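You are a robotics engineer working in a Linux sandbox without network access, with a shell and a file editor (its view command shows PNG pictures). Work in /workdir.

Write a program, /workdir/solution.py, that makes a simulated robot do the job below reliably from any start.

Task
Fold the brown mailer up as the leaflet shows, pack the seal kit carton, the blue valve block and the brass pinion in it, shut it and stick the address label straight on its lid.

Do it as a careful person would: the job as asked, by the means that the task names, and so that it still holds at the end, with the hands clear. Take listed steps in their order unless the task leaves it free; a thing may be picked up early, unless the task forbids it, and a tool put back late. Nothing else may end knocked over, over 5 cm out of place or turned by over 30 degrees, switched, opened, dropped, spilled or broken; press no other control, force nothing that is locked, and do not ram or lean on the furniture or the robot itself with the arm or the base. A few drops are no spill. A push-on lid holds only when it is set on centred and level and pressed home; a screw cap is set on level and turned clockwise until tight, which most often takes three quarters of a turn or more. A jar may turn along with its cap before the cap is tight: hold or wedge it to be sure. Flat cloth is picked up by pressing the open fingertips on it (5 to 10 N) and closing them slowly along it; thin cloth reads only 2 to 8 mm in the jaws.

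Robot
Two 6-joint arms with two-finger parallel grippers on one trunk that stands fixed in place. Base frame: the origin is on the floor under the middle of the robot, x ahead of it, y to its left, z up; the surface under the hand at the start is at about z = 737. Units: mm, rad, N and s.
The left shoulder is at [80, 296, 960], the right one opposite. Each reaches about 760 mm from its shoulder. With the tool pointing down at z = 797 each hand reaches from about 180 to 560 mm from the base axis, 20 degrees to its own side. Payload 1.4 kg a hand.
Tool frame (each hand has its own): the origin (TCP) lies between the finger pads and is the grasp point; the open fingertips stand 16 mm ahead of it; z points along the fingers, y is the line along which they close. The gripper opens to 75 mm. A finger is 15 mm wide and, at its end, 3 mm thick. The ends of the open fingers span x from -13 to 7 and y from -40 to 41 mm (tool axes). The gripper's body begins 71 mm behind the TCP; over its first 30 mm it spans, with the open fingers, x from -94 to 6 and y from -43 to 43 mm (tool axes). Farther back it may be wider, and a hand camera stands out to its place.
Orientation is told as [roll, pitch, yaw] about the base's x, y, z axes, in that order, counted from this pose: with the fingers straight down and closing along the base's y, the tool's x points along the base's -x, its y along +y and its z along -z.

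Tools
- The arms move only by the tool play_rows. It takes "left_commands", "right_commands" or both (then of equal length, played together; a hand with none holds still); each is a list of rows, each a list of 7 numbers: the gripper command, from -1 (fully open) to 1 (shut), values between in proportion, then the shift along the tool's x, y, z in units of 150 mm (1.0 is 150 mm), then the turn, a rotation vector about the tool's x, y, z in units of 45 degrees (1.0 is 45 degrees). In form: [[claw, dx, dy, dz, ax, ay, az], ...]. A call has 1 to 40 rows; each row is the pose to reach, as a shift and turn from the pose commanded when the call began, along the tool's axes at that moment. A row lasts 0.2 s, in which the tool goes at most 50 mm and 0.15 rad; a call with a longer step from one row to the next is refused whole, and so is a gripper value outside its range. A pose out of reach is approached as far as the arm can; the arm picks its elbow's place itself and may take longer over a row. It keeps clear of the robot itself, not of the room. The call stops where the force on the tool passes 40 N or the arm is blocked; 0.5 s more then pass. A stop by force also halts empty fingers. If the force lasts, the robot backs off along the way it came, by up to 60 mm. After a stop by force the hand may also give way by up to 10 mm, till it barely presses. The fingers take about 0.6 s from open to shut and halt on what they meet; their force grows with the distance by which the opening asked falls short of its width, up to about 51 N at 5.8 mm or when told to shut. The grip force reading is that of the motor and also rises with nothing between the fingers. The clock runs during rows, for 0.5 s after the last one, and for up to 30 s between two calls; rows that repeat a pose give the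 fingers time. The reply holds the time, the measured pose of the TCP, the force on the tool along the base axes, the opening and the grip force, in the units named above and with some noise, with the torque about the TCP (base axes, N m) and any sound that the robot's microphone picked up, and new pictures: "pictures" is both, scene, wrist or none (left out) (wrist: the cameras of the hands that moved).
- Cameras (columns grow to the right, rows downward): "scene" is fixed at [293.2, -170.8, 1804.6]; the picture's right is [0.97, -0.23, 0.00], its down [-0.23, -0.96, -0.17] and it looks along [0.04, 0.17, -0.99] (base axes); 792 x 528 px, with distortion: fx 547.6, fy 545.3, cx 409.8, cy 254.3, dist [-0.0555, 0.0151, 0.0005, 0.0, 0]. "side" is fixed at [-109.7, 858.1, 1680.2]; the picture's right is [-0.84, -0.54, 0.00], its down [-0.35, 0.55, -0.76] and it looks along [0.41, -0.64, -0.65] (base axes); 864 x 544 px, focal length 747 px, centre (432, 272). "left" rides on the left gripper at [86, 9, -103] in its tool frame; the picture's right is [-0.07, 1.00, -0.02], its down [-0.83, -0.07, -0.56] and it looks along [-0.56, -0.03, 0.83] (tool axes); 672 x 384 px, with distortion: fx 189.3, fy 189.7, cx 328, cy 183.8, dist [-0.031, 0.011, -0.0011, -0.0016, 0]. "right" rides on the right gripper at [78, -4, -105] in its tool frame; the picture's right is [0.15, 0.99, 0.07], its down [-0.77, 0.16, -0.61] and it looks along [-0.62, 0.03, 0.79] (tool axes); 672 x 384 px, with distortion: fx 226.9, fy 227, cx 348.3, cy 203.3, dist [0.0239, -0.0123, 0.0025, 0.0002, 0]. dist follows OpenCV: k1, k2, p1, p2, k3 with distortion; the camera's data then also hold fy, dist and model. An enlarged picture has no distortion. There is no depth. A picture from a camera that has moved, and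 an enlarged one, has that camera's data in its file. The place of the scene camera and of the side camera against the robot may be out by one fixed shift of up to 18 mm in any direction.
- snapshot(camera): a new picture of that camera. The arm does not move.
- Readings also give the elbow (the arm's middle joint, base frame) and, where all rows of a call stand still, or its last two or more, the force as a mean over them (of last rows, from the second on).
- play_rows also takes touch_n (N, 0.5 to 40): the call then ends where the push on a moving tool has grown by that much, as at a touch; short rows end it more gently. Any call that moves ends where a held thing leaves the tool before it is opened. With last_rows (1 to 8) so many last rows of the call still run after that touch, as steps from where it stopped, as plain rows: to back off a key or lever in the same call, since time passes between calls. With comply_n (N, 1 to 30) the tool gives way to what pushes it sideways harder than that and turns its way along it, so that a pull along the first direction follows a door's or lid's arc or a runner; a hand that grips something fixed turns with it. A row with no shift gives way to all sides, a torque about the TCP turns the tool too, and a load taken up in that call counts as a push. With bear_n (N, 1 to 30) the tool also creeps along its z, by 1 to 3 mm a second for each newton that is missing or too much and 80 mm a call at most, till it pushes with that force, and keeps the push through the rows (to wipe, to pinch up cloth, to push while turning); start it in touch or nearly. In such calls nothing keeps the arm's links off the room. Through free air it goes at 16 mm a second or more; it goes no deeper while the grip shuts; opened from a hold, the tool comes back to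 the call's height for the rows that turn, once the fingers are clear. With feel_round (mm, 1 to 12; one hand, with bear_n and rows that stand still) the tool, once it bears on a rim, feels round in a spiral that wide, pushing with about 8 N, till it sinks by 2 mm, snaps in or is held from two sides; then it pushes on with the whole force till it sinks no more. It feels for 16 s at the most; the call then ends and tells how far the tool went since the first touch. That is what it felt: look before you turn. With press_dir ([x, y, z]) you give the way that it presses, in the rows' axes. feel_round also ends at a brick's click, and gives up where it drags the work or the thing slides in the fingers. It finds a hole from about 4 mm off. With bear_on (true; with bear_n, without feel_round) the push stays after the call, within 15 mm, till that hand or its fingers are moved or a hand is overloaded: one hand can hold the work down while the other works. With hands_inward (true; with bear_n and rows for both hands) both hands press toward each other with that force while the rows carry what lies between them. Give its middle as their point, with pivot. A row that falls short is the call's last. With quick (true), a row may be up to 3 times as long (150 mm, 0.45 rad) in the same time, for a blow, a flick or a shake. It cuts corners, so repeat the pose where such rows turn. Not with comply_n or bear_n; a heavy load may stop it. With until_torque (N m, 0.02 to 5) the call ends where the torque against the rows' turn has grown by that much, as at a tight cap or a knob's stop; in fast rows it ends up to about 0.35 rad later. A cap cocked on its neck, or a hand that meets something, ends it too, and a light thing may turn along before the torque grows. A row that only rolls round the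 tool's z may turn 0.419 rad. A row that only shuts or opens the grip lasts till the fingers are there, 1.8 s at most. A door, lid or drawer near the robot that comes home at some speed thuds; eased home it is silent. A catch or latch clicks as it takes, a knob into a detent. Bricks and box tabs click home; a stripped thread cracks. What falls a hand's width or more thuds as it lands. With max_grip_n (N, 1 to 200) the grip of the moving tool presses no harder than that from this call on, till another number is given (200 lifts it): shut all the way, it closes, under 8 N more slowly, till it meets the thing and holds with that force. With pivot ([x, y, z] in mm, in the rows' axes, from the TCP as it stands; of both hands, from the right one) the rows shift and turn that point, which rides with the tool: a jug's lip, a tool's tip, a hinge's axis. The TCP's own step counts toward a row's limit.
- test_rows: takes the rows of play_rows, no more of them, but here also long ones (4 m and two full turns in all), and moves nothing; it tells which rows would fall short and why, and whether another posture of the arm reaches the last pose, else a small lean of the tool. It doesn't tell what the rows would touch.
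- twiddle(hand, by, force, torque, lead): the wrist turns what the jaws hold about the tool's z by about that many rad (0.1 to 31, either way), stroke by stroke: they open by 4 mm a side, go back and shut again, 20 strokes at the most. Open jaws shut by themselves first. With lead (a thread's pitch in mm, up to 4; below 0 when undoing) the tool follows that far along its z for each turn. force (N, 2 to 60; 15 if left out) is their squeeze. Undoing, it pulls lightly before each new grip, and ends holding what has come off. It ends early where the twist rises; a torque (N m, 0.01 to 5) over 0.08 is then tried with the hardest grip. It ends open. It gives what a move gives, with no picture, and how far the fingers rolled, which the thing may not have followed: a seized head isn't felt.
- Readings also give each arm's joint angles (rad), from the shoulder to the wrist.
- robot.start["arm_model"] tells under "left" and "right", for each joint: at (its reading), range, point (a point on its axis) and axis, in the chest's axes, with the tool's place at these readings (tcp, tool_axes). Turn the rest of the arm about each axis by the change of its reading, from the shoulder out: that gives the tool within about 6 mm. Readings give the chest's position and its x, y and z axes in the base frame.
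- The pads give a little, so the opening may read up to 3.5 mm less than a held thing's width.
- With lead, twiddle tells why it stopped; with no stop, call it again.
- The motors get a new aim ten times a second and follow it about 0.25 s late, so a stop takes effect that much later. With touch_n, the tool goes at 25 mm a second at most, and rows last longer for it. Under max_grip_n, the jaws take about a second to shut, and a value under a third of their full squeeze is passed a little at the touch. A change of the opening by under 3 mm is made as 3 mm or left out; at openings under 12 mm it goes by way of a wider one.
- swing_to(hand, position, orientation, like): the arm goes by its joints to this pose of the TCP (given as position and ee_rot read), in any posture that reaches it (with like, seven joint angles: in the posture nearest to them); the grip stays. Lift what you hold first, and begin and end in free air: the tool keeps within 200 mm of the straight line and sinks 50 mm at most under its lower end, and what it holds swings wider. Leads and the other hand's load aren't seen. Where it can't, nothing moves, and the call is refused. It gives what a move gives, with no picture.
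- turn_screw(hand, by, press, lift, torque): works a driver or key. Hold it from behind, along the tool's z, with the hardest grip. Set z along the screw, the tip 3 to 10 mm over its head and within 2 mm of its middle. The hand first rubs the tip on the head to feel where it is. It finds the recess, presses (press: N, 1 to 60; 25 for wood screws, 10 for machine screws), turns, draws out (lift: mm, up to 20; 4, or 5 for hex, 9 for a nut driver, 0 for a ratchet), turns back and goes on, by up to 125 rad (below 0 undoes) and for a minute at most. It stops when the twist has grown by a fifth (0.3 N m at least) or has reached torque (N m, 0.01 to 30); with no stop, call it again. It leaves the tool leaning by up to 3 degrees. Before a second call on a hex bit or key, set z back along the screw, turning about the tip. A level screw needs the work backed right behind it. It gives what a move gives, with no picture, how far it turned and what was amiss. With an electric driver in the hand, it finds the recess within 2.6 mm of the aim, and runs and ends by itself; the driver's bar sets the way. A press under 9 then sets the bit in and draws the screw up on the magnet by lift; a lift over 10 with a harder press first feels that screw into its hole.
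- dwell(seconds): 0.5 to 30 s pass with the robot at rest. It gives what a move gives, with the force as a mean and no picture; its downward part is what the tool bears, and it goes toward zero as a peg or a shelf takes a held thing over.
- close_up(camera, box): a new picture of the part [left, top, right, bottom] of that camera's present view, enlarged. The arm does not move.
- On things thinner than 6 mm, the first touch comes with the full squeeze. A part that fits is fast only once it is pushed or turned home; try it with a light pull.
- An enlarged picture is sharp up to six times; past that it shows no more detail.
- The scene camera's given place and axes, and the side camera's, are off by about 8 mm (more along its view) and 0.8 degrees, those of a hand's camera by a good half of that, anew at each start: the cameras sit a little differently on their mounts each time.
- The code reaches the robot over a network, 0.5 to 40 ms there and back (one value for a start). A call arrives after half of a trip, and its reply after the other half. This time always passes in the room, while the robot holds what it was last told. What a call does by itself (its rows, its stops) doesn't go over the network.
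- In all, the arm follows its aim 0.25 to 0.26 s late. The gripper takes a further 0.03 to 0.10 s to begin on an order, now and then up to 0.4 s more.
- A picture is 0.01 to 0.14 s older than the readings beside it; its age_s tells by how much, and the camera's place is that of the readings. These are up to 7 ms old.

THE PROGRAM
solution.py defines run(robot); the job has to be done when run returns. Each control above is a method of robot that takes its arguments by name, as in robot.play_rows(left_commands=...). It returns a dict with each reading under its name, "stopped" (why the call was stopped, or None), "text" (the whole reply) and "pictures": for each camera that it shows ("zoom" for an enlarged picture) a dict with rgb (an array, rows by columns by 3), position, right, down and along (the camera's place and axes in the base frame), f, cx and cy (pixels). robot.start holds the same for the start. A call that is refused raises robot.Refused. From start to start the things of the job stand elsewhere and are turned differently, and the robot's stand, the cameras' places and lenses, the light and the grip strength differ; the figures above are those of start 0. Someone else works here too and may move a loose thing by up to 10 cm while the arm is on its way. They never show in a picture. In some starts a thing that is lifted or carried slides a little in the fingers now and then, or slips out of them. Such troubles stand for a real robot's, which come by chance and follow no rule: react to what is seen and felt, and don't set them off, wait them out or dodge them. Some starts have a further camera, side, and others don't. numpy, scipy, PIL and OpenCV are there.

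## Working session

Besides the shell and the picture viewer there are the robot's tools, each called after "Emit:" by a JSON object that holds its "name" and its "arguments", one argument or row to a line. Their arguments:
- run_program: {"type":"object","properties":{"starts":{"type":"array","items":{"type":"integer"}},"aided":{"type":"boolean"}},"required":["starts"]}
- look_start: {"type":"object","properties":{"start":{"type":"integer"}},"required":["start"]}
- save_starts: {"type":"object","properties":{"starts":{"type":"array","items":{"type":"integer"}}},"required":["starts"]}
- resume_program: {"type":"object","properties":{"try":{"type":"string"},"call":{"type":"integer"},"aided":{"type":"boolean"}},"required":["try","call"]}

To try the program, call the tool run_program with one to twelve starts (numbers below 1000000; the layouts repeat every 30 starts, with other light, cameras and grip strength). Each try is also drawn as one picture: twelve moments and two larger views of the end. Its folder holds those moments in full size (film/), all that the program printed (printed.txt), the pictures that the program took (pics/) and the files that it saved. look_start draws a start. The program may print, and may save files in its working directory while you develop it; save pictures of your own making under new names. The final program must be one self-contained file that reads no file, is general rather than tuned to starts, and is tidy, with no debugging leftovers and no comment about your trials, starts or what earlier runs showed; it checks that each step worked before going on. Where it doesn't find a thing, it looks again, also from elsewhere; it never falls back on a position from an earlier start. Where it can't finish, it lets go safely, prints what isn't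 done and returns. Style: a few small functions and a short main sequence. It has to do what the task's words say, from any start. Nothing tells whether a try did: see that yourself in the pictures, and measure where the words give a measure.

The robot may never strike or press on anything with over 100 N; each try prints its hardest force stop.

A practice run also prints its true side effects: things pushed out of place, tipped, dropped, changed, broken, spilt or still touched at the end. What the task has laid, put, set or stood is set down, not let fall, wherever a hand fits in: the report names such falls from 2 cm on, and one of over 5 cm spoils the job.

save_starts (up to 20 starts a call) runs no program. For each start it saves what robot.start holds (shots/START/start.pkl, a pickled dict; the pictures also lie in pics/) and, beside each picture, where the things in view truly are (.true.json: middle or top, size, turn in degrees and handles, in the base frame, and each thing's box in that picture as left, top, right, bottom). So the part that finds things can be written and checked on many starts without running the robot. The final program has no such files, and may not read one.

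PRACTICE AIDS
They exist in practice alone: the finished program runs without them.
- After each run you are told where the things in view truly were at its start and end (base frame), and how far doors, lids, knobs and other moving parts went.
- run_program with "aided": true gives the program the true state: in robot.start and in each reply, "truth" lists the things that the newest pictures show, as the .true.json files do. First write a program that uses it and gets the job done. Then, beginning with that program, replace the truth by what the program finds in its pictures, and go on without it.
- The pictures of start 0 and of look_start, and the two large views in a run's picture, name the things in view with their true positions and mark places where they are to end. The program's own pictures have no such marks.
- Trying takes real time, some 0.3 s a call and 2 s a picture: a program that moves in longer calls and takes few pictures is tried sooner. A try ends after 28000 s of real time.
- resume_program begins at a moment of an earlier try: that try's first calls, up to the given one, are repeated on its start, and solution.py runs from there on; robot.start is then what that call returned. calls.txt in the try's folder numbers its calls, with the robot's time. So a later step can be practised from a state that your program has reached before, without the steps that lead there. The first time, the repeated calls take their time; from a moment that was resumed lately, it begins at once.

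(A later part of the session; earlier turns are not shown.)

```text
truly, parts that move: brown mailer front wall turns from 90 (shut) to 0 (open) degrees: 0 at the start, 0 to 110.7 on the way, 77.2 at the end; brown mailer right outer wall turns from 90 (shut) to 0 (open) degrees: -0 at the start, -0 to 0.3 on the way, 0 at the end; brown mailer right front ear turns from 90 (shut) to 0 (open) degrees: -0 at the start, -0 to -0 on the way, 0 at the end; brown mailer right wall top turns from 90 (shut) to 0 (open) degrees: 0 at the start, 0 to 0.1 on the way, 0.1 at the end; brown mailer back wall turns from 90 (shut) to 0 (open) degrees: -0 at the start, -0 to -0 on the way, 0 at the end; brown mailer right back ear turns from 90 (shut) to 0 (open) degrees: 0 at the start, 0 to 0.5 on the way, 0.5 at the end; brown mailer right inner wall turns from 90 (shut) to 0 (open) degrees: 0 at the start, 0 to 0 on the way, 0 at the end; brown mailer left front ear turns from 90 (shut) to 0 (open) degrees: -0 at the start, -0.2 to 42.7 on the way, 8.4 at the end

start 68: the program ran to its end; ended at 660 s after 426 calls; force stops 1, the hardest at 40 N; side effects: sp box front is still touched; picture: runs/074_start68/film.png
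truly, at the start (base frame, mm): brown mailer middle [347.0, 216.0, 741.0], turned -86.0 degrees; seal kit carton middle [601.0, 447.0, 747.0], turned 86.0 degrees; brown mailer inside top [351.0, 216.0, 742.0], turned -86.0 degrees; blue valve block middle [457.0, 568.0, 747.0], turned -110.0 degrees; brass pinion middle [258.0, 573.0, 747.0], turned 55.0 degrees; address label middle [633.0, -50.0, 814.0], turned -107.0 degrees; brown mailer left wall top middle [333.0, 400.0, 741.0], turned to 0.0 degrees (shut 90.0, open 0.0); brown mailer left inner wall middle [330.0, 439.0, 741.0], turned to 0.0 degrees (shut 90.0, open 0.0); brown mailer left outer wall middle [336.0, 360.0, 741.0], turned to 0.0 degrees (shut 90.0, open 0.0); brown mailer right front ear middle [255.0, 73.0, 741.0], turned to -0.0 degrees (shut 90.0, open 0.0); brown mailer right wall top middle [360.0, 31.0, 741.0], turned to 0.0 degrees (shut 90.0, open 0.0); brown mailer right inner wall middle [363.0, -8.0, 741.0], turned to 0.0 degrees (shut 90.0, open 0.0); brown mailer right outer wall middle [357.0, 71.0, 741.0], turned to -0.0 degrees (shut 90.0, open 0.0); brown mailer left front ear middle [235.0, 343.0, 741.0], turned to -0.0 degrees (shut 90.0, open 0.0); brown mailer left back ear middle [438.0, 358.0, 741.0], turned to 0.0 degrees (shut 90.0, open 0.0); brown mailer front wall middle [244.0, 208.0, 741.0], turned to 0.0 degrees (shut 90.0, open 0.0)
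truly, at the end (base frame, mm): brown mailer middle [238.0, 63.0, 733.0], turned -93.0 degrees; seal kit carton middle [362.0, 549.0, 747.0], turned 37.0 degrees; brown mailer inside top [241.0, 63.0, 735.0], turned -93.0 degrees; blue valve block middle [457.0, 568.0, 747.0], turned -110.0 degrees; brass pinion middle [258.0, 573.0, 747.0], turned 55.0 degrees; address label middle [633.0, -50.0, 814.0], turned -107.0 degrees; brown mailer left inner wall middle [250.0, 286.0, 747.0], turned to 0.3 degrees (shut 90.0, open 0.0)
truly, parts that move: brown mailer left wall top turns from 90 (shut) to 0 (open) degrees: 0 at the start, 0 to 0.4 on the way, 0.3 at the end; brown mailer left inner wall turns from 90 (shut) to 0 (open) degrees: 0 at the start, 0 to 0.3 on the way, 0.3 at the end; brown mailer left outer wall turns from 90 (shut) to 0 (open) degrees: 0 at the start, 0 to 0.5 on the way, 0.1 at the end; brown mailer right front ear turns from 90 (shut) to 0 (open) degrees: -0 at the start, -27.1 to 158.1 on the way, 85.6 at the end; brown mailer right wall top turns from 90 (shut) to 0 (open) degrees: 0 at the start, -0.2 to 1.2 on the way, -0 at the end; brown mailer right inner wall turns from 90 (shut) to 0 (open) degrees: 0 at the start, -0.2 to 0.1 on the way, 0.1 at the end; brown mailer right outer wall turns from 90 (shut) to 0 (open) degrees: -0 at the start, -19.5 to -0 on the way, -9.4 at the end; brown mailer left front ear turns from 90 (shut) to 0 (open) degrees: -0 at the start, -26.4 to 159 on the way, 86.5 at the end

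start 69: the program ran to its end; ended at 645 s after 420 calls; force stops 0; side effects: none; picture: runs/074_start69/film.png
truly, at the start (base frame, mm): brown mailer middle [391.0, 168.0, 736.0], turned -84.0 degrees; seal kit carton middle [582.0, 532.0, 742.0], turned 62.0 degrees; brown mailer inside top [395.0, 168.0, 737.0], turned -84.0 degrees; blue valve block middle [465.0, 682.0, 742.0], turned -157.0 degrees; brass pinion middle [289.0, 579.0, 742.0], turned 176.0 degrees; address label middle [687.0, -192.0, 809.0], turned -45.0 degrees; brown mailer right front ear middle [304.0, 23.0, 736.0], turned to -0.0 degrees (shut 90.0, open 0.0); brown mailer right outer wall middle [406.0, 24.0, 736.0], turned to -0.0 degrees (shut 90.0, open 0.0); brown mailer right wall top middle [410.0, -16.0, 736.0], turned to 0.0 degrees (shut 90.0, open 0.0); brown mailer front wall middle [289.0, 157.0, 736.0], turned to 0.0 degrees (shut 90.0, open 0.0); brown mailer right inner wall middle [414.0, -55.0, 736.0], turned to 0.0 degrees (shut 90.0, open 0.0); brown mailer right back ear middle [506.0, 44.0, 736.0], turned to 0.0 degrees (shut 90.0, open 0.0); brown mailer back wall middle [494.0, 179.0, 736.0], turned to -0.0 degrees (shut 90.0, open 0.0); brown mailer left front ear middle [276.0, 292.0, 736.0], turned to -0.0 degrees (shut 90.0, open 0.0); brown mailer left inner wall middle [368.0, 391.0, 736.0], turned to 0.0 degrees (shut 90.0, open 0.0); brown mailer left wall top middle [372.0, 352.0, 736.0], turned to 0.0 degrees (shut 90.0, open 0.0)
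truly, at the end (base frame, mm): brown mailer middle [447.0, -40.0, 736.0], turned -80.0 degrees; seal kit carton middle [454.0, -81.0, 745.0], turned 9.0 degrees; brown mailer inside top [451.0, -40.0, 737.0], turned -80.0 degrees; blue valve block middle [440.0, 12.0, 745.0], turned -170.0 degrees; brass pinion middle [438.0, -27.0, 745.0], turned 136.0 degrees; address label middle [687.0, -192.0, 809.0], turned -45.0 degrees; brown mailer right front ear middle [429.0, -150.0, 771.0], turned to 89.6 degrees (shut 90.0, open 0.0); brown mailer right wall top middle [465.0, -144.0, 809.0], turned to 82.9 degrees (shut 90.0, open 0.0); brown mailer right outer wall middle [466.0, -147.0, 772.0], turned to 89.7 degrees (shut 90.0, open 0.0); brown mailer right inner wall middle [464.0, -140.0, 773.0], turned to 96.5 degrees (shut 90.0, open 0.0); brown mailer right lid wing middle [463.0, -129.0, 779.0], turned to 103.1 degrees (shut 90.0, open 0.0); brown mailer right back ear middle [500.0, -138.0, 770.0], turned to 89.6 degrees (shut 90.0, open 0.0); brown mailer front wall middle [381.0, -52.0, 772.0], turned to 89.3 degrees (shut 90.0, open 0.0); brown mailer tuck flap middle [384.0, -51.0, 771.0], turned to 88.6 degrees (shut 90.0, open 0.0); brown mailer lid middle [447.0, -40.0, 806.0], turned to 91.1 degrees (shut 90.0, open 0.0)
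truly, parts that move: brown mailer right front ear turns from 90 (shut) to 0 (open) degrees: -0 at the start, -28.1 to 151 on the way, 89.6 at the end; brown mailer right outer wall turns from 90 (shut) to 0 (open) degrees: -0 at the start, -6.1 to 90 on the way, 89.7 at the end; brown mailer right wall top turns from 90 (shut) to 0 (open) degrees: 0 at the start, -1.5 to 98.1 on the way, 82.9 at the end; brown mailer front wall turns from 90 (shut) to 0 (open) degrees: 0 at the start, 0 to 147.6 on the way, 89.3 at the end; brown mailer right inner wall turns from 90 (shut) to 0 (open) degrees: 0 at the start, -1 to 111.5 on the way, 96.5 at the end; brown mailer right back ear turns from 90 (shut) to 0 (open) degrees: 0 at the start, 0 to 139.8 on the way, 89.6 at the end; brown mailer back wall turns from 90 (shut) to 0 (open) degrees: -0 at the start, -0 to 91.1 on the way, 91 at the end; brown mailer left front ear turns from 90 (shut) to 0 (open) degrees: -0 at the start, -27.9 to 161.3 on the way, 89.6 at the end

start 70: the program ran to its end; ended at 657 s after 437 calls; force stops 0; side effects: none; picture: runs/074_start70/film.png
truly, at the start (base frame, mm): brown mailer middle [453.0, -72.0, 740.0], turned -48.0 degrees; seal kit carton middle [427.0, 340.0, 747.0], turned -157.0 degrees; brown mailer inside top [456.0, -69.0, 742.0], turned -48.0 degrees; blue valve block middle [569.0, 304.0, 747.0], turned 10.0 degrees; brass pinion middle [317.0, 202.0, 747.0], turned 152.0 degrees; address label middle [619.0, -384.0, 814.0], turned -73.0 degrees; brown mailer left front ear middle [288.0, -38.0, 740.0], turned to -0.0 degrees (shut 90.0, open 0.0); brown mailer front wall middle [377.0, -140.0, 740.0], turned to 0.0 degrees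 (shut 90.0, open 0.0); brown mailer left inner wall middle [304.0, 96.0, 740.0], turned to 0.0 degrees (shut 90.0, open 0.0); brown mailer left wall top middle [330.0, 66.0, 740.0], turned to 0.0 degrees (shut 90.0, open 0.0); brown mailer left back ear middle [439.0, 97.0, 740.0], turned to 0.0 degrees (shut 90.0, open 0.0); brown mailer left outer wall middle [357.0, 37.0, 740.0], turned to 0.0 degrees (shut 90.0, open 0.0); brown mailer left lid wing middle [524.0, 158.0, 740.0], turned to 0.0 degrees (shut 90.0, open 0.0); brown mailer right front ear middle [467.0, -240.0, 740.0], turned to -0.0 degrees (shut 90.0, open 0.0); brown mailer back wall middle [530.0, -3.0, 740.0], turned to -0.0 degrees (shut 90.0, open 0.0); brown mailer right outer wall middle [550.0, -180.0, 740.0], turned to -0.0 degrees (shut 90.0, open 0.0)
truly, at the end (base frame, mm): brown mailer middle [430.0, -1.0, 740.0], turned -73.0 degrees; seal kit carton middle [441.0, -36.0, 750.0], turned -163.0 degrees; brown mailer inside top [434.0, 0.0, 742.0], turned -73.0 degrees; blue valve block middle [414.0, 52.0, 750.0], turned 16.0 degrees; brass pinion middle [427.0, 7.0, 750.0], turned 136.0 degrees; address label middle [634.0, -380.0, 814.0], turned -73.0 degrees; brown mailer right front ear middle [426.0, -112.0, 776.0], turned to 89.6 degrees (shut 90.0, open 0.0); brown mailer right wall top middle [461.0, -102.0, 814.0], turned to 84.7 degrees (shut 90.0, open 0.0); brown mailer right outer wall middle [462.0, -105.0, 777.0], turned to 89.7 degrees (shut 90.0, open 0.0); brown mailer right inner wall middle [460.0, -98.0, 778.0], turned to 94.7 degrees (shut 90.0, open 0.0); brown mailer right lid wing middle [458.0, -88.0, 784.0], turned to 103.1 degrees (shut 90.0, open 0.0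); brown mailer right back ear middle [495.0, -91.0, 775.0], turned to 89.6 degrees (shut 90.0, open 0.0); label feeder middle [652.0, -374.0, 776.0], turned -73.0 degrees; brown mailer front wall middle [366.0, -21.0, 777.0], turned to 89.3 degrees (shut 90.0, open 0.0); brown mailer tuck flap middle [369.0, -20.0, 776.0], turned to 88.5 degrees (shut 90.0, open 0.0); brown mailer lid middle [430.0, -1.0, 811.0], turned to 91.2 degrees (shut 90.0, open 0.0)
truly, parts that move: brown mailer left front ear turns from 90 (shut) to 0 (open) degrees: -0 at the start, -30.2 to 153.1 on the way, 89.6 at the end; brown mailer front wall turns from 90 (shut) to 0 (open) degrees: 0 at the start, 0 to 148.4 on the way, 89.3 at the end; brown mailer left inner wall turns from 90 (shut) to 0 (open) degrees: 0 at the start, -1 to 108.3 on the way, 94.5 at the end; brown mailer left wall top turns from 90 (shut) to 0 (open) degrees: 0 at the start, -1.5 to 97.9 on the way, 84.9 at the end; brown mailer left back ear turns from 90 (shut) to 0 (open) degrees: 0 at the start, 0 to 147.9 on the way, 89.6 at the end; brown mailer left outer wall turns from 90 (shut) to 0 (open) degrees: 0 at the start, -6.7 to 90.2 on the way, 89.6 at the end; brown mailer left lid wing turns from 90 (shut) to 0 (open) degrees: 0 at the start, 0 to 172 on the way, 103.2 at the end; brown mailer right front ear turns from 90 (shut) to 0 (open) degrees: -0 at the start, -30.5 to 155.7 on the way, 89.6 at the end

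start 76: the program ran to its end; ended at 558 s after 343 calls; force stops 1, the hardest at 40 N; side effects: none; picture: runs/074_start76/film.png
truly, at the start (base frame, mm): brown mailer middle [252.0, 132.0, 749.0], turned -73.0 degrees; seal kit carton middle [213.0, 532.0, 755.0], turned -9.0 degrees; brown mailer inside top [256.0, 133.0, 750.0], turned -73.0 degrees; blue valve block middle [458.0, 412.0, 756.0], turned 28.0 degrees; brass pinion middle [454.0, 484.0, 756.0], turned 26.0 degrees; address label middle [348.0, -360.0, 822.0], turned -63.0 degrees; brown mailer right outer wall middle [294.0, -7.0, 749.0], turned to -0.0 degrees (shut 90.0, open 0.0); brown mailer right wall top middle [305.0, -45.0, 749.0], turned to 0.0 degrees (shut 90.0, open 0.0); brown mailer right front ear middle [193.0, -27.0, 749.0], turned to -0.0 degrees (shut 90.0, open 0.0); brown mailer right back ear middle [388.0, 32.0, 749.0], turned to 0.0 degrees (shut 90.0, open 0.0); brown mailer right inner wall middle [316.0, -83.0, 749.0], turned to 0.0 degrees (shut 90.0, open 0.0); brown mailer front wall middle [153.0, 102.0, 749.0], turned to 0.0 degrees (shut 90.0, open 0.0); brown mailer back wall middle [351.0, 162.0, 749.0], turned to -0.0 degrees (shut 90.0, open 0.0); brown mailer right lid wing middle [484.0, 72.0, 749.0], turned to 0.0 degrees (shut 90.0, open 0.0); brown mailer left inner wall middle [187.0, 347.0, 749.0], turned to 0.0 degrees (shut 90.0, open 0.0); brown mailer lid middle [448.0, 191.0, 749.0], turned to -0.0 degrees (shut 90.0, open 0.0)
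truly, at the end (base frame, mm): brown mailer middle [370.0, 52.0, 749.0], turned -91.0 degrees; seal kit carton middle [213.0, 532.0, 755.0], turned -9.0 degrees; brown mailer inside top [374.0, 52.0, 750.0], turned -91.0 degrees; blue valve block middle [392.0, 550.0, 756.0], turned 37.0 degrees; brass pinion middle [481.0, 521.0, 756.0], turned 24.0 degrees; address label middle [348.0, -360.0, 822.0], turned -63.0 degrees
truly, parts that move: brown mailer right outer wall turns from 90 (shut) to 0 (open) degrees: -0 at the start, -0.9 to 7 on the way, 0.3 at the end; brown mailer right wall top turns from 90 (shut) to 0 (open) degrees: 0 at the start, -0.1 to 1.2 on the way, 0.2 at the end; brown mailer right front ear turns from 90 (shut) to 0 (open) degrees: -0 at the start, -23.3 to 150.9 on the way, 57.7 at the end; brown mailer right back ear turns from 90 (shut) to 0 (open) degrees: 0 at the start, 0 to 153.5 on the way, 84.1 at the end; brown mailer right inner wall turns from 90 (shut) to 0 (open) degrees: 0 at the start, 0 to 0.1 on the way, 0.1 at the end; brown mailer front wall turns from 90 (shut) to 0 (open) degrees: 0 at the start, 0 to 145.8 on the way, 80.8 at the end; brown mailer back wall turns from 90 (shut) to 0 (open) degrees: -0 at the start, -0 to 90.4 on the way, 37.9 at the end; brown mailer right lid wing turns from 90 (shut) to 0 (open) degrees: 0 at the start, 0 to 0.1 on the way, 0.1 at the end

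start 81: the program ran to its end; ended at 317 s after 198 calls; force stops 1, the hardest at 40 N; side effects: sp label feed tipped; sp box is still touched; sp box front is still touched; picture: runs/074_start81/film.png
truly, at the start (base frame, mm): brown mailer middle [265.0, 191.0, 736.0], turned -111.0 degrees; seal kit carton middle [384.0, 546.0, 742.0], turned -26.0 degrees; brown mailer inside top [269.0, 190.0, 738.0], turned -111.0 degrees; blue valve block middle [125.0, 603.0, 743.0], turned 21.0 degrees; brass pinion middle [259.0, 638.0, 743.0], turned -5.0 degrees; address label middle [359.0, -210.0, 810.0], turned -84.0 degrees; brown mailer right back ear middle [311.0, 29.0, 736.0], turned to 0.0 degrees (shut 90.0, open 0.0); brown mailer right outer wall middle [213.0, 56.0, 736.0], turned to -0.0 degrees (shut 90.0, open 0.0); brown mailer right wall top middle [199.0, 19.0, 736.0], turned to 0.0 degrees (shut 90.0, open 0.0); brown mailer right inner wall middle [185.0, -18.0, 736.0], turned to 0.0 degrees (shut 90.0, open 0.0); brown mailer right lid wing middle [412.0, 2.0, 736.0], turned to 0.0 degrees (shut 90.0, open 0.0); brown mailer back wall middle [361.0, 155.0, 736.0], turned to -0.0 degrees (shut 90.0, open 0.0); brown mailer right front ear middle [122.0, 102.0, 736.0], turned to -0.0 degrees (shut 90.0, open 0.0); brown mailer lid middle [456.0, 118.0, 736.0], turned to -0.0 degrees (shut 90.0, open 0.0); label feeder middle [394.0, -206.0, 772.0], turned -84.0 degrees; brown mailer front wall middle [169.0, 228.0, 736.0], turned to 0.0 degrees (shut 90.0, open 0.0)
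truly, at the end (base frame, mm): brown mailer middle [332.0, 60.0, 736.0], turned -111.0 degrees; seal kit carton middle [384.0, 546.0, 742.0], turned -26.0 degrees; brown mailer inside top [335.0, 58.0, 738.0], turned -111.0 degrees; blue valve block middle [455.0, 446.0, 743.0], turned 20.0 degrees; brass pinion middle [259.0, 638.0, 743.0], turned -5.0 degrees; address label middle [330.0, -419.0, 735.0], turned 77.0 degrees; brown mailer left front ear middle [315.0, 211.0, 772.0], turned to 8.4 degrees (shut 90.0, open 0.0); brown mailer back wall middle [428.0, 22.0, 736.0], turned to 0.0 degrees (shut 90.0, open 0.0); brown mailer front wall middle [262.0, 87.0, 772.0], turned to 76.8 degrees (shut 90.0, open 0.0); brown mailer left outer wall middle [384.0, 195.0, 736.0], turned to 0.0 degrees (shut 90.0, open 0.0); brown mailer left back ear middle [476.0, 149.0, 736.0], turned to 0.1 degrees (shut 90.0, open 0.0); brown mailer left wall top middle [399.0, 232.0, 736.0], turned to 0.4 degrees (shut 90.0, open 0.0); brown mailer left inner wall middle [413.0, 269.0, 737.0], turned to 0.0 degrees (shut 90.0, open 0.0); brown mailer right outer wall middle [279.0, -75.0, 736.0], turned to 0.0 degrees (shut 90.0, open 0.0); brown mailer right back ear middle [377.0, -103.0, 737.0], turned to 0.5 degrees (shut 90.0, open 0.0); brown mailer lid middle [522.0, -15.0, 736.0], turned to -0.0 degrees (shut 90.0, open 0.0)
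truly, parts that move: brown mailer right back ear turns from 90 (shut) to 0 (open) degrees: 0 at the start, 0 to 0.5 on the way, 0.5 at the end; brown mailer right outer wall turns from 90 (shut) to 0 (open) degrees: -0 at the start, -0 to 0.5 on the way, 0 at the end; brown mailer right wall top turns from 90 (shut) to 0 (open) degrees: 0 at the start, 0 to 0.2 on the way, 0.1 at the end; brown mailer right inner wall turns from 90 (shut) to 0 (open) degrees: 0 at the start, 0 to 0 on the way, 0 at the end; brown mailer right lid wing turns from 90 (shut) to 0 (open) degrees: 0 at the start, 0 to 0.5 on the way, 0.5 at the end; brown mailer back wall turns from 90 (shut) to 0 (open) degrees: -0 at the start, -0 to 0.1 on the way, 0 at the end; brown mailer right front ear turns from 90 (shut) to 0 (open) degrees: -0 at the start, -0 to -0 on the way, -0 at the end; brown mailer lid turns from 90 (shut) to 0 (open) degrees: -0 at the start, -0 to -0 on the way, -0 at the end

start 61: the program ran to its end; ended at 296 s after 189 calls; force stops 1, the hardest at 40 N; side effects: sp box is still touched; sp box front is still touched; picture: runs/074_start61/film.png
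truly, at the start (base frame, mm): brown mailer middle [401.0, -76.0, 737.0], turned -76.0 degrees; seal kit carton middle [638.0, 225.0, 744.0], turned 157.0 degrees; brown mailer inside top [405.0, -75.0, 739.0], turned -76.0 degrees; blue valve block middle [576.0, 176.0, 744.0], turned -9.0 degrees; brass pinion middle [431.0, 216.0, 744.0], turned -165.0 degrees; address label middle [404.0, -449.0, 811.0], turned -86.0 degrees; brown mailer right front ear middle [335.0, -231.0, 737.0], turned to -0.0 degrees (shut 90.0, open 0.0); brown mailer right outer wall middle [436.0, -217.0, 737.0], turned to -0.0 degrees (shut 90.0, open 0.0); brown mailer right wall top middle [445.0, -255.0, 737.0], turned to 0.0 degrees (shut 90.0, open 0.0); brown mailer right inner wall middle [455.0, -294.0, 737.0], turned to 0.0 degrees (shut 90.0, open 0.0); brown mailer front wall middle [302.0, -100.0, 737.0], turned to 0.0 degrees (shut 90.0, open 0.0); brown mailer right back ear middle [532.0, -183.0, 737.0], turned to 0.0 degrees (shut 90.0, open 0.0); label feeder middle [439.0, -447.0, 773.0], turned -86.0 degrees; brown mailer back wall middle [502.0, -51.0, 737.0], turned to -0.0 degrees (shut 90.0, open 0.0); brown mailer right lid wing middle [630.0, -148.0, 737.0], turned to 0.0 degrees (shut 90.0, open 0.0); brown mailer left front ear middle [270.0, 31.0, 737.0], turned to -0.0 degrees (shut 90.0, open 0.0)
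truly, at the end (base frame, mm): brown mailer middle [389.0, -19.0, 737.0], turned -76.0 degrees; seal kit carton middle [638.0, 225.0, 744.0], turned 157.0 degrees; brown mailer inside top [392.0, -18.0, 739.0], turned -76.0 degrees; blue valve block middle [463.0, 322.0, 744.0], turned 3.0 degrees; brass pinion middle [426.0, 403.0, 744.0], turned 162.0 degrees; address label middle [404.0, -449.0, 811.0], turned -86.0 degrees; brown mailer right front ear middle [354.0, -167.0, 773.0], turned to 8.3 degrees (shut 90.0, open 0.0); brown mailer back wall middle [489.0, 7.0, 737.0], turned to 0.0 degrees (shut 90.0, open 0.0); brown mailer front wall middle [317.0, -37.0, 773.0], turned to 77.7 degrees (shut 90.0, open 0.0); brown mailer right outer wall middle [425.0, -159.0, 737.0], turned to 0.0 degrees (shut 90.0, open 0.0); brown mailer right back ear middle [521.0, -125.0, 737.0], turned to 0.0 degrees (shut 90.0, open 0.0); brown mailer right wall top middle [435.0, -198.0, 737.0], turned to 0.6 degrees (shut 90.0, open 0.0); brown mailer right inner wall middle [444.0, -236.0, 738.0], turned to 0.0 degrees (shut 90.0, open 0.0); brown mailer left outer wall middle [353.0, 121.0, 737.0], turned to 0.0 degrees (shut 90.0, open 0.0); brown mailer left back ear middle [454.0, 137.0, 738.0], turned to 0.5 degrees (shut 90.0, open 0.0); brown mailer lid middle [587.0, 32.0, 737.0], turned to -0.0 degrees (shut 90.0, open 0.0)
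truly, parts that move: brown mailer right front ear turns from 90 (shut) to 0 (open) degrees: -0 at the start, -0.2 to 42.4 on the way, 8.3 at the end; brown mailer right outer wall turns from 90 (shut) to 0 (open) degrees: -0 at the start, -1.4 to -0 on the way, 0 at the end; brown mailer right wall top turns from 90 (shut) to 0 (open) degrees: 0 at the start, 0 to 1.2 on the way, 0.6 at the end; brown mailer right inner wall turns from 90 (shut) to 0 (open) degrees: 0 at the start, 0 to 0 on the way, 0 at the end; brown mailer front wall turns from 90 (shut) to 0 (open) degrees: 0 at the start, 0 to 112.3 on the way, 77.7 at the end; brown mailer right back ear turns from 90 (shut) to 0 (open) degrees: 0 at the start, 0 to 0 on the way, 0 at the end; brown mailer back wall turns from 90 (shut) to 0 (open) degrees: -0 at the start, -0 to -0 on the way, 0 at the end; brown mailer right lid wing turns from 90 (shut) to 0 (open) degrees: 0 at the start, 0 to 0 on the way, 0 at the end

start 71: the program ran to its end; ended at 660 s after 415 calls; force stops 0; side effects: none; picture: runs/074_start71/film.png
truly, at the start (base frame, mm): brown mailer middle [410.0, 33.0, 736.0], turned -107.0 degrees; seal kit carton middle [727.0, 216.0, 743.0], turned 135.0 degrees; brown mailer inside top [414.0, 32.0, 738.0], turned -107.0 degrees; blue valve block middle [365.0, 266.0, 743.0], turned -28.0 degrees; brass pinion middle [548.0, 351.0, 743.0], turned 35.0 degrees; address label middle [557.0, -424.0, 810.0], turned -86.0 degrees; brown mailer right front ear middle [273.0, -66.0, 736.0], turned to -0.0 degrees (shut 90.0, open 0.0); brown mailer right outer wall middle [367.0, -106.0, 736.0], turned to -0.0 degrees (shut 90.0, open 0.0); brown mailer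 right wall top middle [355.0, -144.0, 736.0], turned to 0.0 degrees (shut 90.0, open 0.0); brown mailer right inner wall middle [344.0, -181.0, 736.0], turned to 0.0 degrees (shut 90.0, open 0.0); brown mailer front wall middle [312.0, 63.0, 736.0], turned to 0.0 degrees (shut 90.0, open 0.0); brown mailer right back ear middle [467.0, -126.0, 736.0], turned to 0.0 degrees (shut 90.0, open 0.0); brown mailer left front ear middle [353.0, 192.0, 736.0], turned to -0.0 degrees (shut 90.0, open 0.0); brown mailer back wall middle [509.0, 2.0, 736.0], turned to -0.0 degrees (shut 90.0, open 0.0); brown mailer left outer wall middle [453.0, 171.0, 736.0], turned to 0.0 degrees (shut 90.0, open 0.0); brown mailer left wall top middle [465.0, 210.0, 736.0], turned to 0.0 degrees (shut 90.0, open 0.0)
truly, at the end (base frame, mm): brown mailer middle [437.0, -1.0, 736.0], turned -85.0 degrees; seal kit carton middle [436.0, -45.0, 746.0], turned -176.0 degrees; brown mailer inside top [441.0, -1.0, 738.0], turned -85.0 degrees; blue valve block middle [433.0, 51.0, 746.0], turned 4.0 degrees; brass pinion middle [428.0, 10.0, 746.0], turned 17.0 degrees; address label middle [434.0, -6.0, 808.0], turned -87.0 degrees
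truly, parts that move: brown mailer right front ear turns from 90 (shut) to 0 (open) degrees: -0 at the start, -32.7 to 156.3 on the way, 89.6 at the end; brown mailer right outer wall turns from 90 (shut) to 0 (open) degrees: -0 at the start, -6.3 to 90.1 on the way, 89.7 at the end; brown mailer right wall top turns from 90 (shut) to 0 (open) degrees: 0 at the start, -1.3 to 98.5 on the way, 80.6 at the end; brown mailer right inner wall turns from 90 (shut) to 0 (open) degrees: 0 at the start, -0.8 to 108.6 on the way, 98.8 at the end; brown mailer front wall turns from 90 (shut) to 0 (open) degrees: 0 at the start, 0 to 148.8 on the way, 89.3 at the end; brown mailer right back ear turns from 90 (shut) to 0 (open) degrees: 0 at the start, 0 to 150.3 on the way, 89.6 at the end; brown mailer left front ear turns from 90 (shut) to 0 (open) degrees: -0 at the start, -32.7 to 157.2 on the way, 89.6 at the end; brown mailer back wall turns from 90 (shut) to 0 (open) degrees: -0 at the start, -0.1 to 91.1 on the way, 91 at the end

start 72: the program ran to its end; ended at 644 s after 400 calls; force stops 0; side effects: none; picture: runs/074_start72/film.png
truly, at the start (base frame, mm): brown mailer middle [384.0, 35.0, 740.0], turned -104.0 degrees; seal kit carton middle [296.0, 448.0, 747.0], turned 64.0 degrees; brown mailer inside top [388.0, 34.0, 742.0], turned -104.0 degrees; blue valve block middle [552.0, 380.0, 747.0], turned -43.0 degrees; brass pinion middle [458.0, 562.0, 747.0], turned -136.0 degrees; address label middle [471.0, -331.0, 814.0], turned -85.0 degrees; brown mailer left front ear middle [318.0, 191.0, 740.0], turned to -0.0 degrees (shut 90.0, open 0.0); brown mailer left inner wall middle [438.0, 253.0, 740.0], turned to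 0.0 degrees (shut 90.0, open 0.0); brown mailer left wall top middle [428.0, 215.0, 740.0], turned to 0.0 degrees (shut 90.0, open 0.0); brown mailer left outer wall middle [419.0, 176.0, 740.0], turned to 0.0 degrees (shut 90.0, open 0.0); label feeder middle [506.0, -328.0, 776.0], turned -85.0 degrees; brown mailer right inner wall middle [331.0, -183.0, 740.0], turned to 0.0 degrees (shut 90.0, open 0.0); brown mailer front wall middle [284.0, 60.0, 740.0], turned to 0.0 degrees (shut 90.0, open 0.0); brown mailer right wall top middle [340.0, -144.0, 740.0], turned to 0.0 degrees (shut 90.0, open 0.0); brown mailer left back ear middle [515.0, 142.0, 740.0], turned to 0.0 degrees (shut 90.0, open 0.0); brown mailer right outer wall middle [350.0, -106.0, 740.0], turned to -0.0 degrees (shut 90.0, open 0.0)
truly, at the end (base frame, mm): brown mailer middle [442.0, -46.0, 740.0], turned -82.0 degrees; seal kit carton middle [443.0, -89.0, 750.0], turned 7.0 degrees; brown mailer inside top [446.0, -45.0, 742.0], turned -82.0 degrees; blue valve block middle [430.0, 5.0, 750.0], turned 8.0 degrees; brass pinion middle [432.0, -34.0, 750.0], turned 176.0 degrees; address label middle [439.0, -48.0, 813.0], turned -82.0 degrees
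truly, parts that move: brown mailer left front ear turns from 90 (shut) to 0 (open) degrees: -0 at the start, -56.4 to 157 on the way, 89.6 at the end; brown mailer left inner wall turns from 90 (shut) to 0 (open) degrees: 0 at the start, -1.1 to 102.7 on the way, 97.5 at the end; brown mailer left wall top turns from 90 (shut) to 0 (open) degrees: 0 at the start, -1.4 to 98.2 on the way, 81.9 at the end; brown mailer left outer wall turns from 90 (shut) to 0 (open) degrees: 0 at the start, -5.5 to 90.1 on the way, 89.7 at the end; brown mailer right inner wall turns from 90 (shut) to 0 (open) degrees: 0 at the start, -0.7 to 104.9 on the way, 98.7 at the end; brown mailer front wall turns from 90 (shut) to 0 (open) degrees: 0 at the start, 0 to 154.2 on the way, 89.3 at the end; brown mailer right wall top turns from 90 (shut) to 0 (open) degrees: 0 at the start, -1.2 to 98.2 on the way, 80.6 at the end; brown mailer left back ear turns from 90 (shut) to 0 (open) degrees: 0 at the start, 0 to 156 on the way, 89.6 at the end

start 73: the program ran to its end; ended at 599 s after 393 calls; force stops 0; side effects: none; picture: runs/074_start73/film.png
truly, at the start (base frame, mm): brown mailer middle [393.0, 132.0, 734.0], turned -92.0 degrees; seal kit carton middle [435.0, 606.0, 741.0], turned 18.0 degrees; brown mailer inside top [397.0, 132.0, 736.0], turned -92.0 degrees; blue valve block middle [522.0, 374.0, 740.0], turned -59.0 degrees; brass pinion middle [489.0, 482.0, 741.0], turned 99.0 degrees; address label middle [695.0, -192.0, 808.0], turned -50.0 degrees; brown mailer right front ear middle [287.0, 0.0, 734.0], turned to -0.0 degrees (shut 90.0, open 0.0); brown mailer front wall middle [290.0, 135.0, 734.0], turned to 0.0 degrees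 (shut 90.0, open 0.0); brown mailer right outer wall middle [389.0, -13.0, 734.0], turned to -0.0 degrees (shut 90.0, open 0.0); brown mailer right wall top middle [388.0, -53.0, 734.0], turned to 0.0 degrees (shut 90.0, open 0.0); brown mailer right inner wall middle [386.0, -92.0, 734.0], turned to 0.0 degrees (shut 90.0, open 0.0); brown mailer right back ear middle [491.0, -6.0, 734.0], turned to 0.0 degrees (shut 90.0, open 0.0); brown mailer left front ear middle [296.0, 270.0, 734.0], turned to -0.0 degrees (shut 90.0, open 0.0); brown mailer back wall middle [496.0, 129.0, 734.0], turned to -0.0 degrees (shut 90.0, open 0.0); brown mailer left outer wall middle [398.0, 277.0, 734.0], turned to 0.0 degrees (shut 90.0, open 0.0); brown mailer left wall top middle [399.0, 317.0, 734.0], turned to 0.0 degrees (shut 90.0, open 0.0)
truly, at the end (base frame, mm): brown mailer middle [461.0, -18.0, 734.0], turned -81.0 degrees; seal kit carton middle [463.0, -60.0, 744.0], turned 9.0 degrees; brown mailer inside top [465.0, -17.0, 736.0], turned -81.0 degrees; blue valve block middle [457.0, 36.0, 743.0], turned 8.0 degrees; brass pinion middle [452.0, -4.0, 744.0], turned 78.0 degrees; address label middle [695.0, -192.0, 808.0], turned -50.0 degrees; brown mailer right front ear middle [441.0, -128.0, 770.0], turned to 89.6 degrees (shut 90.0, open 0.0); brown mailer right wall top middle [477.0, -122.0, 808.0], turned to 81.3 degrees (shut 90.0, open 0.0); brown mailer right outer wall middle [478.0, -125.0, 771.0], turned to 89.7 degrees (shut 90.0, open 0.0); brown mailer right inner wall middle [477.0, -118.0, 772.0], turned to 98.1 degrees (shut 90.0, open 0.0); brown mailer right lid wing middle [475.0, -108.0, 781.0], turned to 103.2 degrees (shut 90.0, open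 0.0); brown mailer right back ear middle [513.0, -116.0, 769.0], turned to 89.6 degrees (shut 90.0, open 0.0); brown mailer tuck flap middle [398.0, -28.0, 776.0], turned to 91.0 degrees (shut 90.0, open 0.0); brown mailer front wall middle [395.0, -29.0, 771.0], turned to 89.2 degrees (shut 90.0, open 0.0); brown mailer lid middle [461.0, -18.0, 808.0], turned to 88.6 degrees (shut 90.0, open 0.0)
truly, parts that move: brown mailer right front ear turns from 90 (shut) to 0 (open) degrees: -0 at the start, -30.4 to 154.1 on the way, 89.6 at the end; brown mailer front wall turns from 90 (shut) to 0 (open) degrees: 0 at the start, 0 to 148.2 on the way, 89.2 at the end; brown mailer right outer wall turns from 90 (shut) to 0 (open) degrees: -0 at the start, -6.2 to 90.3 on the way, 89.7 at the end; brown mailer right wall top turns from 90 (shut) to 0 (open) degrees: 0 at the start, -1.4 to 99.4 on the way, 81.3 at the end; brown mailer right inner wall turns from 90 (shut) to 0 (open) degrees: 0 at the start, -1 to 107.1 on the way, 98.1 at the end; brown mailer right back ear turns from 90 (shut) to 0 (open) degrees: 0 at the start, 0 to 146.3 on the way, 89.6 at the end; brown mailer left front ear turns from 90 (shut) to 0 (open) degrees: -0 at the start, -30.1 to 159.3 on the way, 89.6 at the end; brown mailer back wall turns from 90 (shut) to 0 (open) degrees: -0 at the start, -0 to 91.1 on the way, 90.6 at the end
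```

```bash
cd /workdir && ./sm 074 230; grep -h '^plan' runs/074_*/log.txt | cut -c1-170
```

```text
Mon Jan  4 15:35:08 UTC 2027
# runs/074_start61: == bend call 123, drags 2, lifts 8, presses 0
NOTE 4 4 stopped in row 4 (left hand): the force on the tool passed its limit at 40 N (the readings are from after the stop); the commanded pose is now the mea
RETRY Failed('stopped in row 4 (left hand): the force on the tool passed its limit at 40 N (the readings are from after the stop); the c carry_out:1520 bend_front:996
RETRY Failed('the edge of a flap slips off the finger') carry_out:1520 bend_front:993 lift_edge:959
EXC Failed('the edge of a flap slips off the finger') carry_out:1520 bend_front:993 lift_edge:959
# runs/074_start62: == layout call 38, drags 2, lifts 0, presses 0
RETRY Failed(Refused('it found no way there; nothing moved')) lay_out:1511 calibrate:751 swing:226 swing:224
RETRY Failed(Refused('it found no way there; nothing moved')) lay_out:1511 calibrate:751 swing:226 swing:224
EXC Failed(Refused('it found no way there; nothing moved')) lay_out:1511 calibrate:751 swing:226 swing:224
# runs/074_start66: == label call 397, drags 4, lifts 6, presses 2
NOTE 8 17 stopped in row 8 (right hand): the arm was blocked (arm near the robot's body); the commanded pose is now the measured one
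RETRY Failed("stopped in row 8 (right hand): the arm was blocked (arm near the robot's body); the commanded pose is now the measured one carry_out:1519 peel_label:1449
NOTE 1 1 left hand : row 1 (row 1: joint 4 at its end (1 is at the shoulder); short by 11.0 mm and 0.0 rad)
NOTE 6 15 right hand : row 6 (row 6: the arm would meet the robot's body; short by 14.0 mm and 0.0 rad)
RETRY Failed('a pose was out of reach') carry_out:1519 peel_label:1449
NOTE 9 9 left hand : row 9 (row 9: joint 4 at its end (1 is at the shoulder); short by 5.0 mm and 0.0 rad)
NOTE 6 15 right hand : row 6 (row 6: the arm would meet the robot's body; short by 14.0 mm and 0.0 rad)
EXC Failed('a pose was out of reach') carry_out:1519 peel_label:1449
# runs/074_start67: == bend call 131, drags 2, lifts 8, presses 0
NOTE 4 4 stopped in row 4 (right hand): the force on the tool passed its limit at 40 N (the readings are from after the stop); the commanded pose is now the me
RETRY Failed('stopped in row 4 (right hand): the force on the tool passed its limit at 40 N (the readings are from after the stop); the carry_out:1520 bend_front:996
RETRY Failed('the edge of a flap slips off the finger') carry_out:1520 bend_front:993 lift_edge:959
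EXC Failed('the edge of a flap slips off the finger') carry_out:1520 bend_front:993 lift_edge:959
# runs/074_start68: == bearR call 192, drags 15, lifts 2, presses 0
NOTE 5 11 left hand : row 5 (row 5: joint 6 at its end (1 is at the shoulder); short by 7.0 mm and 0.0 rad)
RETRY Failed('the mailer does not slide to where there is room') carry_out:1517 make_room:876
NOTE 9 9 right hand : row 9 (row 9: joint 4 at its end (1 is at the shoulder); short by 13.0 mm and 0.0 rad)
NOTE 5 11 left hand : row 5 (row 5: joint 6 at its end (1 is at the shoulder); short by 8.0 mm and 0.0 rad)
NOTE 3 11 stopped in row 3 (left hand): the force on the tool passed its limit at 40 N (the readings are from after the stop); the commanded pose is now the mea
RETRY Failed('stopped in row 3 (left hand): the force on the tool passed its limit at 40 N (the readings are from after the stop); the c carry_out:1517 make_room:874 drag:899
EXC Failed('the mailer is not to be seen as it should be') carry_out:1517 make_room:875 locate:607
# runs/074_start69: == label call 373, drags 4, lifts 6, presses 2
RETRY Failed(Refused('it found no way there; nothing moved')) carry_out:1519 peel_label:1448 swing:226 swing:224
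RETRY Failed(Refused('it found no way there; nothing moved')) carry_out:1519 peel_label:1448 swing:226 swing:224
EXC Failed(Refused('it found no way there; nothing moved')) carry_out:1519 peel_label:1448 swing:226 swing:224
# runs/074_start70: == label call 375, drags 3, lifts 6, presses 2
NOTE 8 21 right hand : row 8 (row 8: the arm can't take that pose from this posture; short by 6.0 mm and 0.0 rad)
NOTE 1 13 right hand : row 1 (row 1: the arm can't take that pose from this posture; short by 4.0 mm and 0.0 rad)
NOTE 1 12 right hand : row 1 (row 1: the arm can't take that pose from this posture; short by 3.0 mm and 0.0 rad)
NOTE 1 11 right hand : row 1 (row 1: the arm can't take that pose from this posture; short by 4.0 mm and 0.0 rad)
NOTE 2 10 right hand : row 2 (row 2: the arm can't take that pose from this posture; short by 5.0 mm and 0.0 rad)
NOTE 1 8 right hand : row 1 (row 1: the arm can't take that pose from this posture; short by 3.0 mm and 0.0 rad)
NOTE 1 7 right hand : row 1 (row 1: the arm can't take that pose from this posture; short by 4.0 mm and 0.0 rad)
NOTE 2 6 right hand : row 2 (row 2: the arm can't take that pose from this posture; short by 6.0 mm and 0.0 rad)
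NOTE 1 4 right hand : row 1 (row 1: the arm can't take that pose from this posture; short by 3.0 mm and 0.0 rad)
NOTE 2 3 right hand : row 2 (row 2: the arm can't take that pose from this posture; short by 5.0 mm and 0.0 rad)
NOTE 3 3 stopped in row 3 (right hand): the arm was blocked; the commanded pose is now the measured one
RETRY Failed('stopped in row 3 (right hand): the arm was blocked; the commanded pose is now the measured one') carry_out:1520 stick_label:1460
NOTE 9 9 right hand : row 9 (row 9: joint 3 at its end (1 is at the shoulder); short by 11.0 mm and 0.0 rad)
RETRY Failed(Refused('it found no way there; nothing moved')) carry_out:1519 peel_label:1448 swing:226 swing:224
NOTE 9 9 stopped in row 9 (right hand): the arm was blocked; the commanded pose is now the measured one
NOTE 1 1 right hand : row 1 (row 1: joint 4 at its end (1 is at the shoulder); short by 20.0 mm and 0.0 rad)
EXC Failed(Refused('it found no way there; nothing moved')) carry_out:1519 peel_label:1448 swing:226 swing:224
# runs/074_start71: == end call 411, drags 2, lifts 6, presses 2
VERDICT label [-3.4 -4.7 73.5] -2.0 2 lid [ 0. 0. 72.5] LIW=101 LLW=103 LWT=78 RIW=99 RLW=103 RWT=81
# runs/074_start72: == end call 396, drags 2, lifts 6, presses 2
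VERDICT label [-3.2 -1.6 74.5] 0.0 2 lid [ 1. -0.1 72.5] LIW=98 LLW=103 LWT=82 RIW=99 RLW=103 RWT=81
# runs/074_start73: == label call 357, drags 2, lifts 6, presses 2
RETRY Failed(Refused('it found no way there; nothing moved')) carry_out:1519 peel_label:1448 swing:226 swing:224
RETRY Failed(Refused('it found no way there; nothing moved')) carry_out:1519 peel_label:1448 swing:226 swing:224
EXC Failed(Refused('it found no way there; nothing moved')) carry_out:1519 peel_label:1448 swing:226 swing:224
# runs/074_start76: == rollL call 277, drags 6, lifts 7, presses 3
NOTE 8 17 stopped in row 8 (left hand): the force on the tool passed its limit at 40 N (the readings are from after the stop); the commanded pose is now the mea
RETRY Failed('stopped in row 8 (left hand): the force on the tool passed its limit at 40 N (the readings are from after the stop); the c carry_out:1517 make_room:874 drag:899
NOTE 9 16 stopped in row 9 (left hand): the held thing left the tool; the commanded pose is now the measured one
NOTE 23 23 stopped in row 23 (left hand): the held thing left the tool; the commanded pose is now the measured one
RETRY Failed('the fingers are 30 mm apart on the rolled wall') carry_out:1520 first_side:1133 finish_side:1122 pinches:661
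RETRY Failed('the mailer is not to be seen as it should be') carry_out:1516 locate:607
EXC Failed('the mailer is not to be seen as it should be') carry_out:1516 locate:607
# runs/074_start81: == bend call 118, drags 4, lifts 8, presses 0
NOTE 9 9 right hand : row 9 (row 9: the arm would meet the robot's body; short by 12.0 mm and 0.035 rad)
NOTE 3 4 stopped in row 3 (right hand): the force on the tool passed its limit at 40 N (the readings are from after the stop); the commanded pose is now the me
RETRY Failed('stopped in row 3 (right hand): the force on the tool passed its limit at 40 N (the readings are from after the stop); the carry_out:1520 bend_front:996
RETRY Failed('the edge of a flap slips off the finger') carry_out:1520 bend_front:993 lift_edge:959
EXC Failed('the edge of a flap slips off the finger') carry_out:1520 bend_front:993 lift_edge:959
plan (370,-20,10) 11a 13c 12 14 13 13 10b (410,-20,0) 12 13 13 11 7 13
plan (340,-100,-25) 4b 4d (330,-40,0) 5 3 (320,-20,-5) 11 11 10c (420,0,0) 13 11 11 10 7 (440,40,15) 5
plan (360,40,15) 12a 9c (340,40,0) 10 11 15 15 15c (410,0,0) 25 12 12 8 7 13
plan (350,-20,-20) 8b 8d (330,-20,0) 8 8 12 12 12c (410,-20,-5) 22 10 10 6 6 12
plan (380,140,15) 8a 9a 9 9 (330,60,15) -4 (350,160,10) 12 (360,200,-20) -5b (430,0,0) 21 21 21 18 9 7
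plan (400,60,10) 13a 13a 15 16 (380,60,0) 6 9 8a (450,-20,0) 23 6 6 5 7 (440,-40,10) 6
plan (420,0,0) 15a 15a 24 24 (400,0,0) 11 12 9a 13 25 25 18 6 (420,0,15) 6
plan (390,20,-5) 10b 16a 23 23 18 12 11a 11 15 15 11 (430,0,0) 9 12
plan (360,20,-10) 6b 9d 9 7 9 9 9c (420,0,-25) 8 (430,-20,-5) 24 24 18 10 (440,-40,10) 6
plan (400,60,10) 16a 16a 15 16 (370,40,0) 11 11 11b (440,-20,0) 28 8 8 7 8 (450,-20,10) 6
plan (350,180,25) 6a (370,220,20) 4a 4 4 (300,60,-5) 8 9 5c (440,20,5) 8 12 12 11 10 (440,0,15) 7
plan (320,80,-20) -1b (320,60,-20) -7d (300,120,5) -6 (300,120,0) -5 (290,120,15) 2 (290,120,-5) 3 2c (410,140,15) 8 (450,40,5) 15 15 14 8 (450,40,20) 4
```

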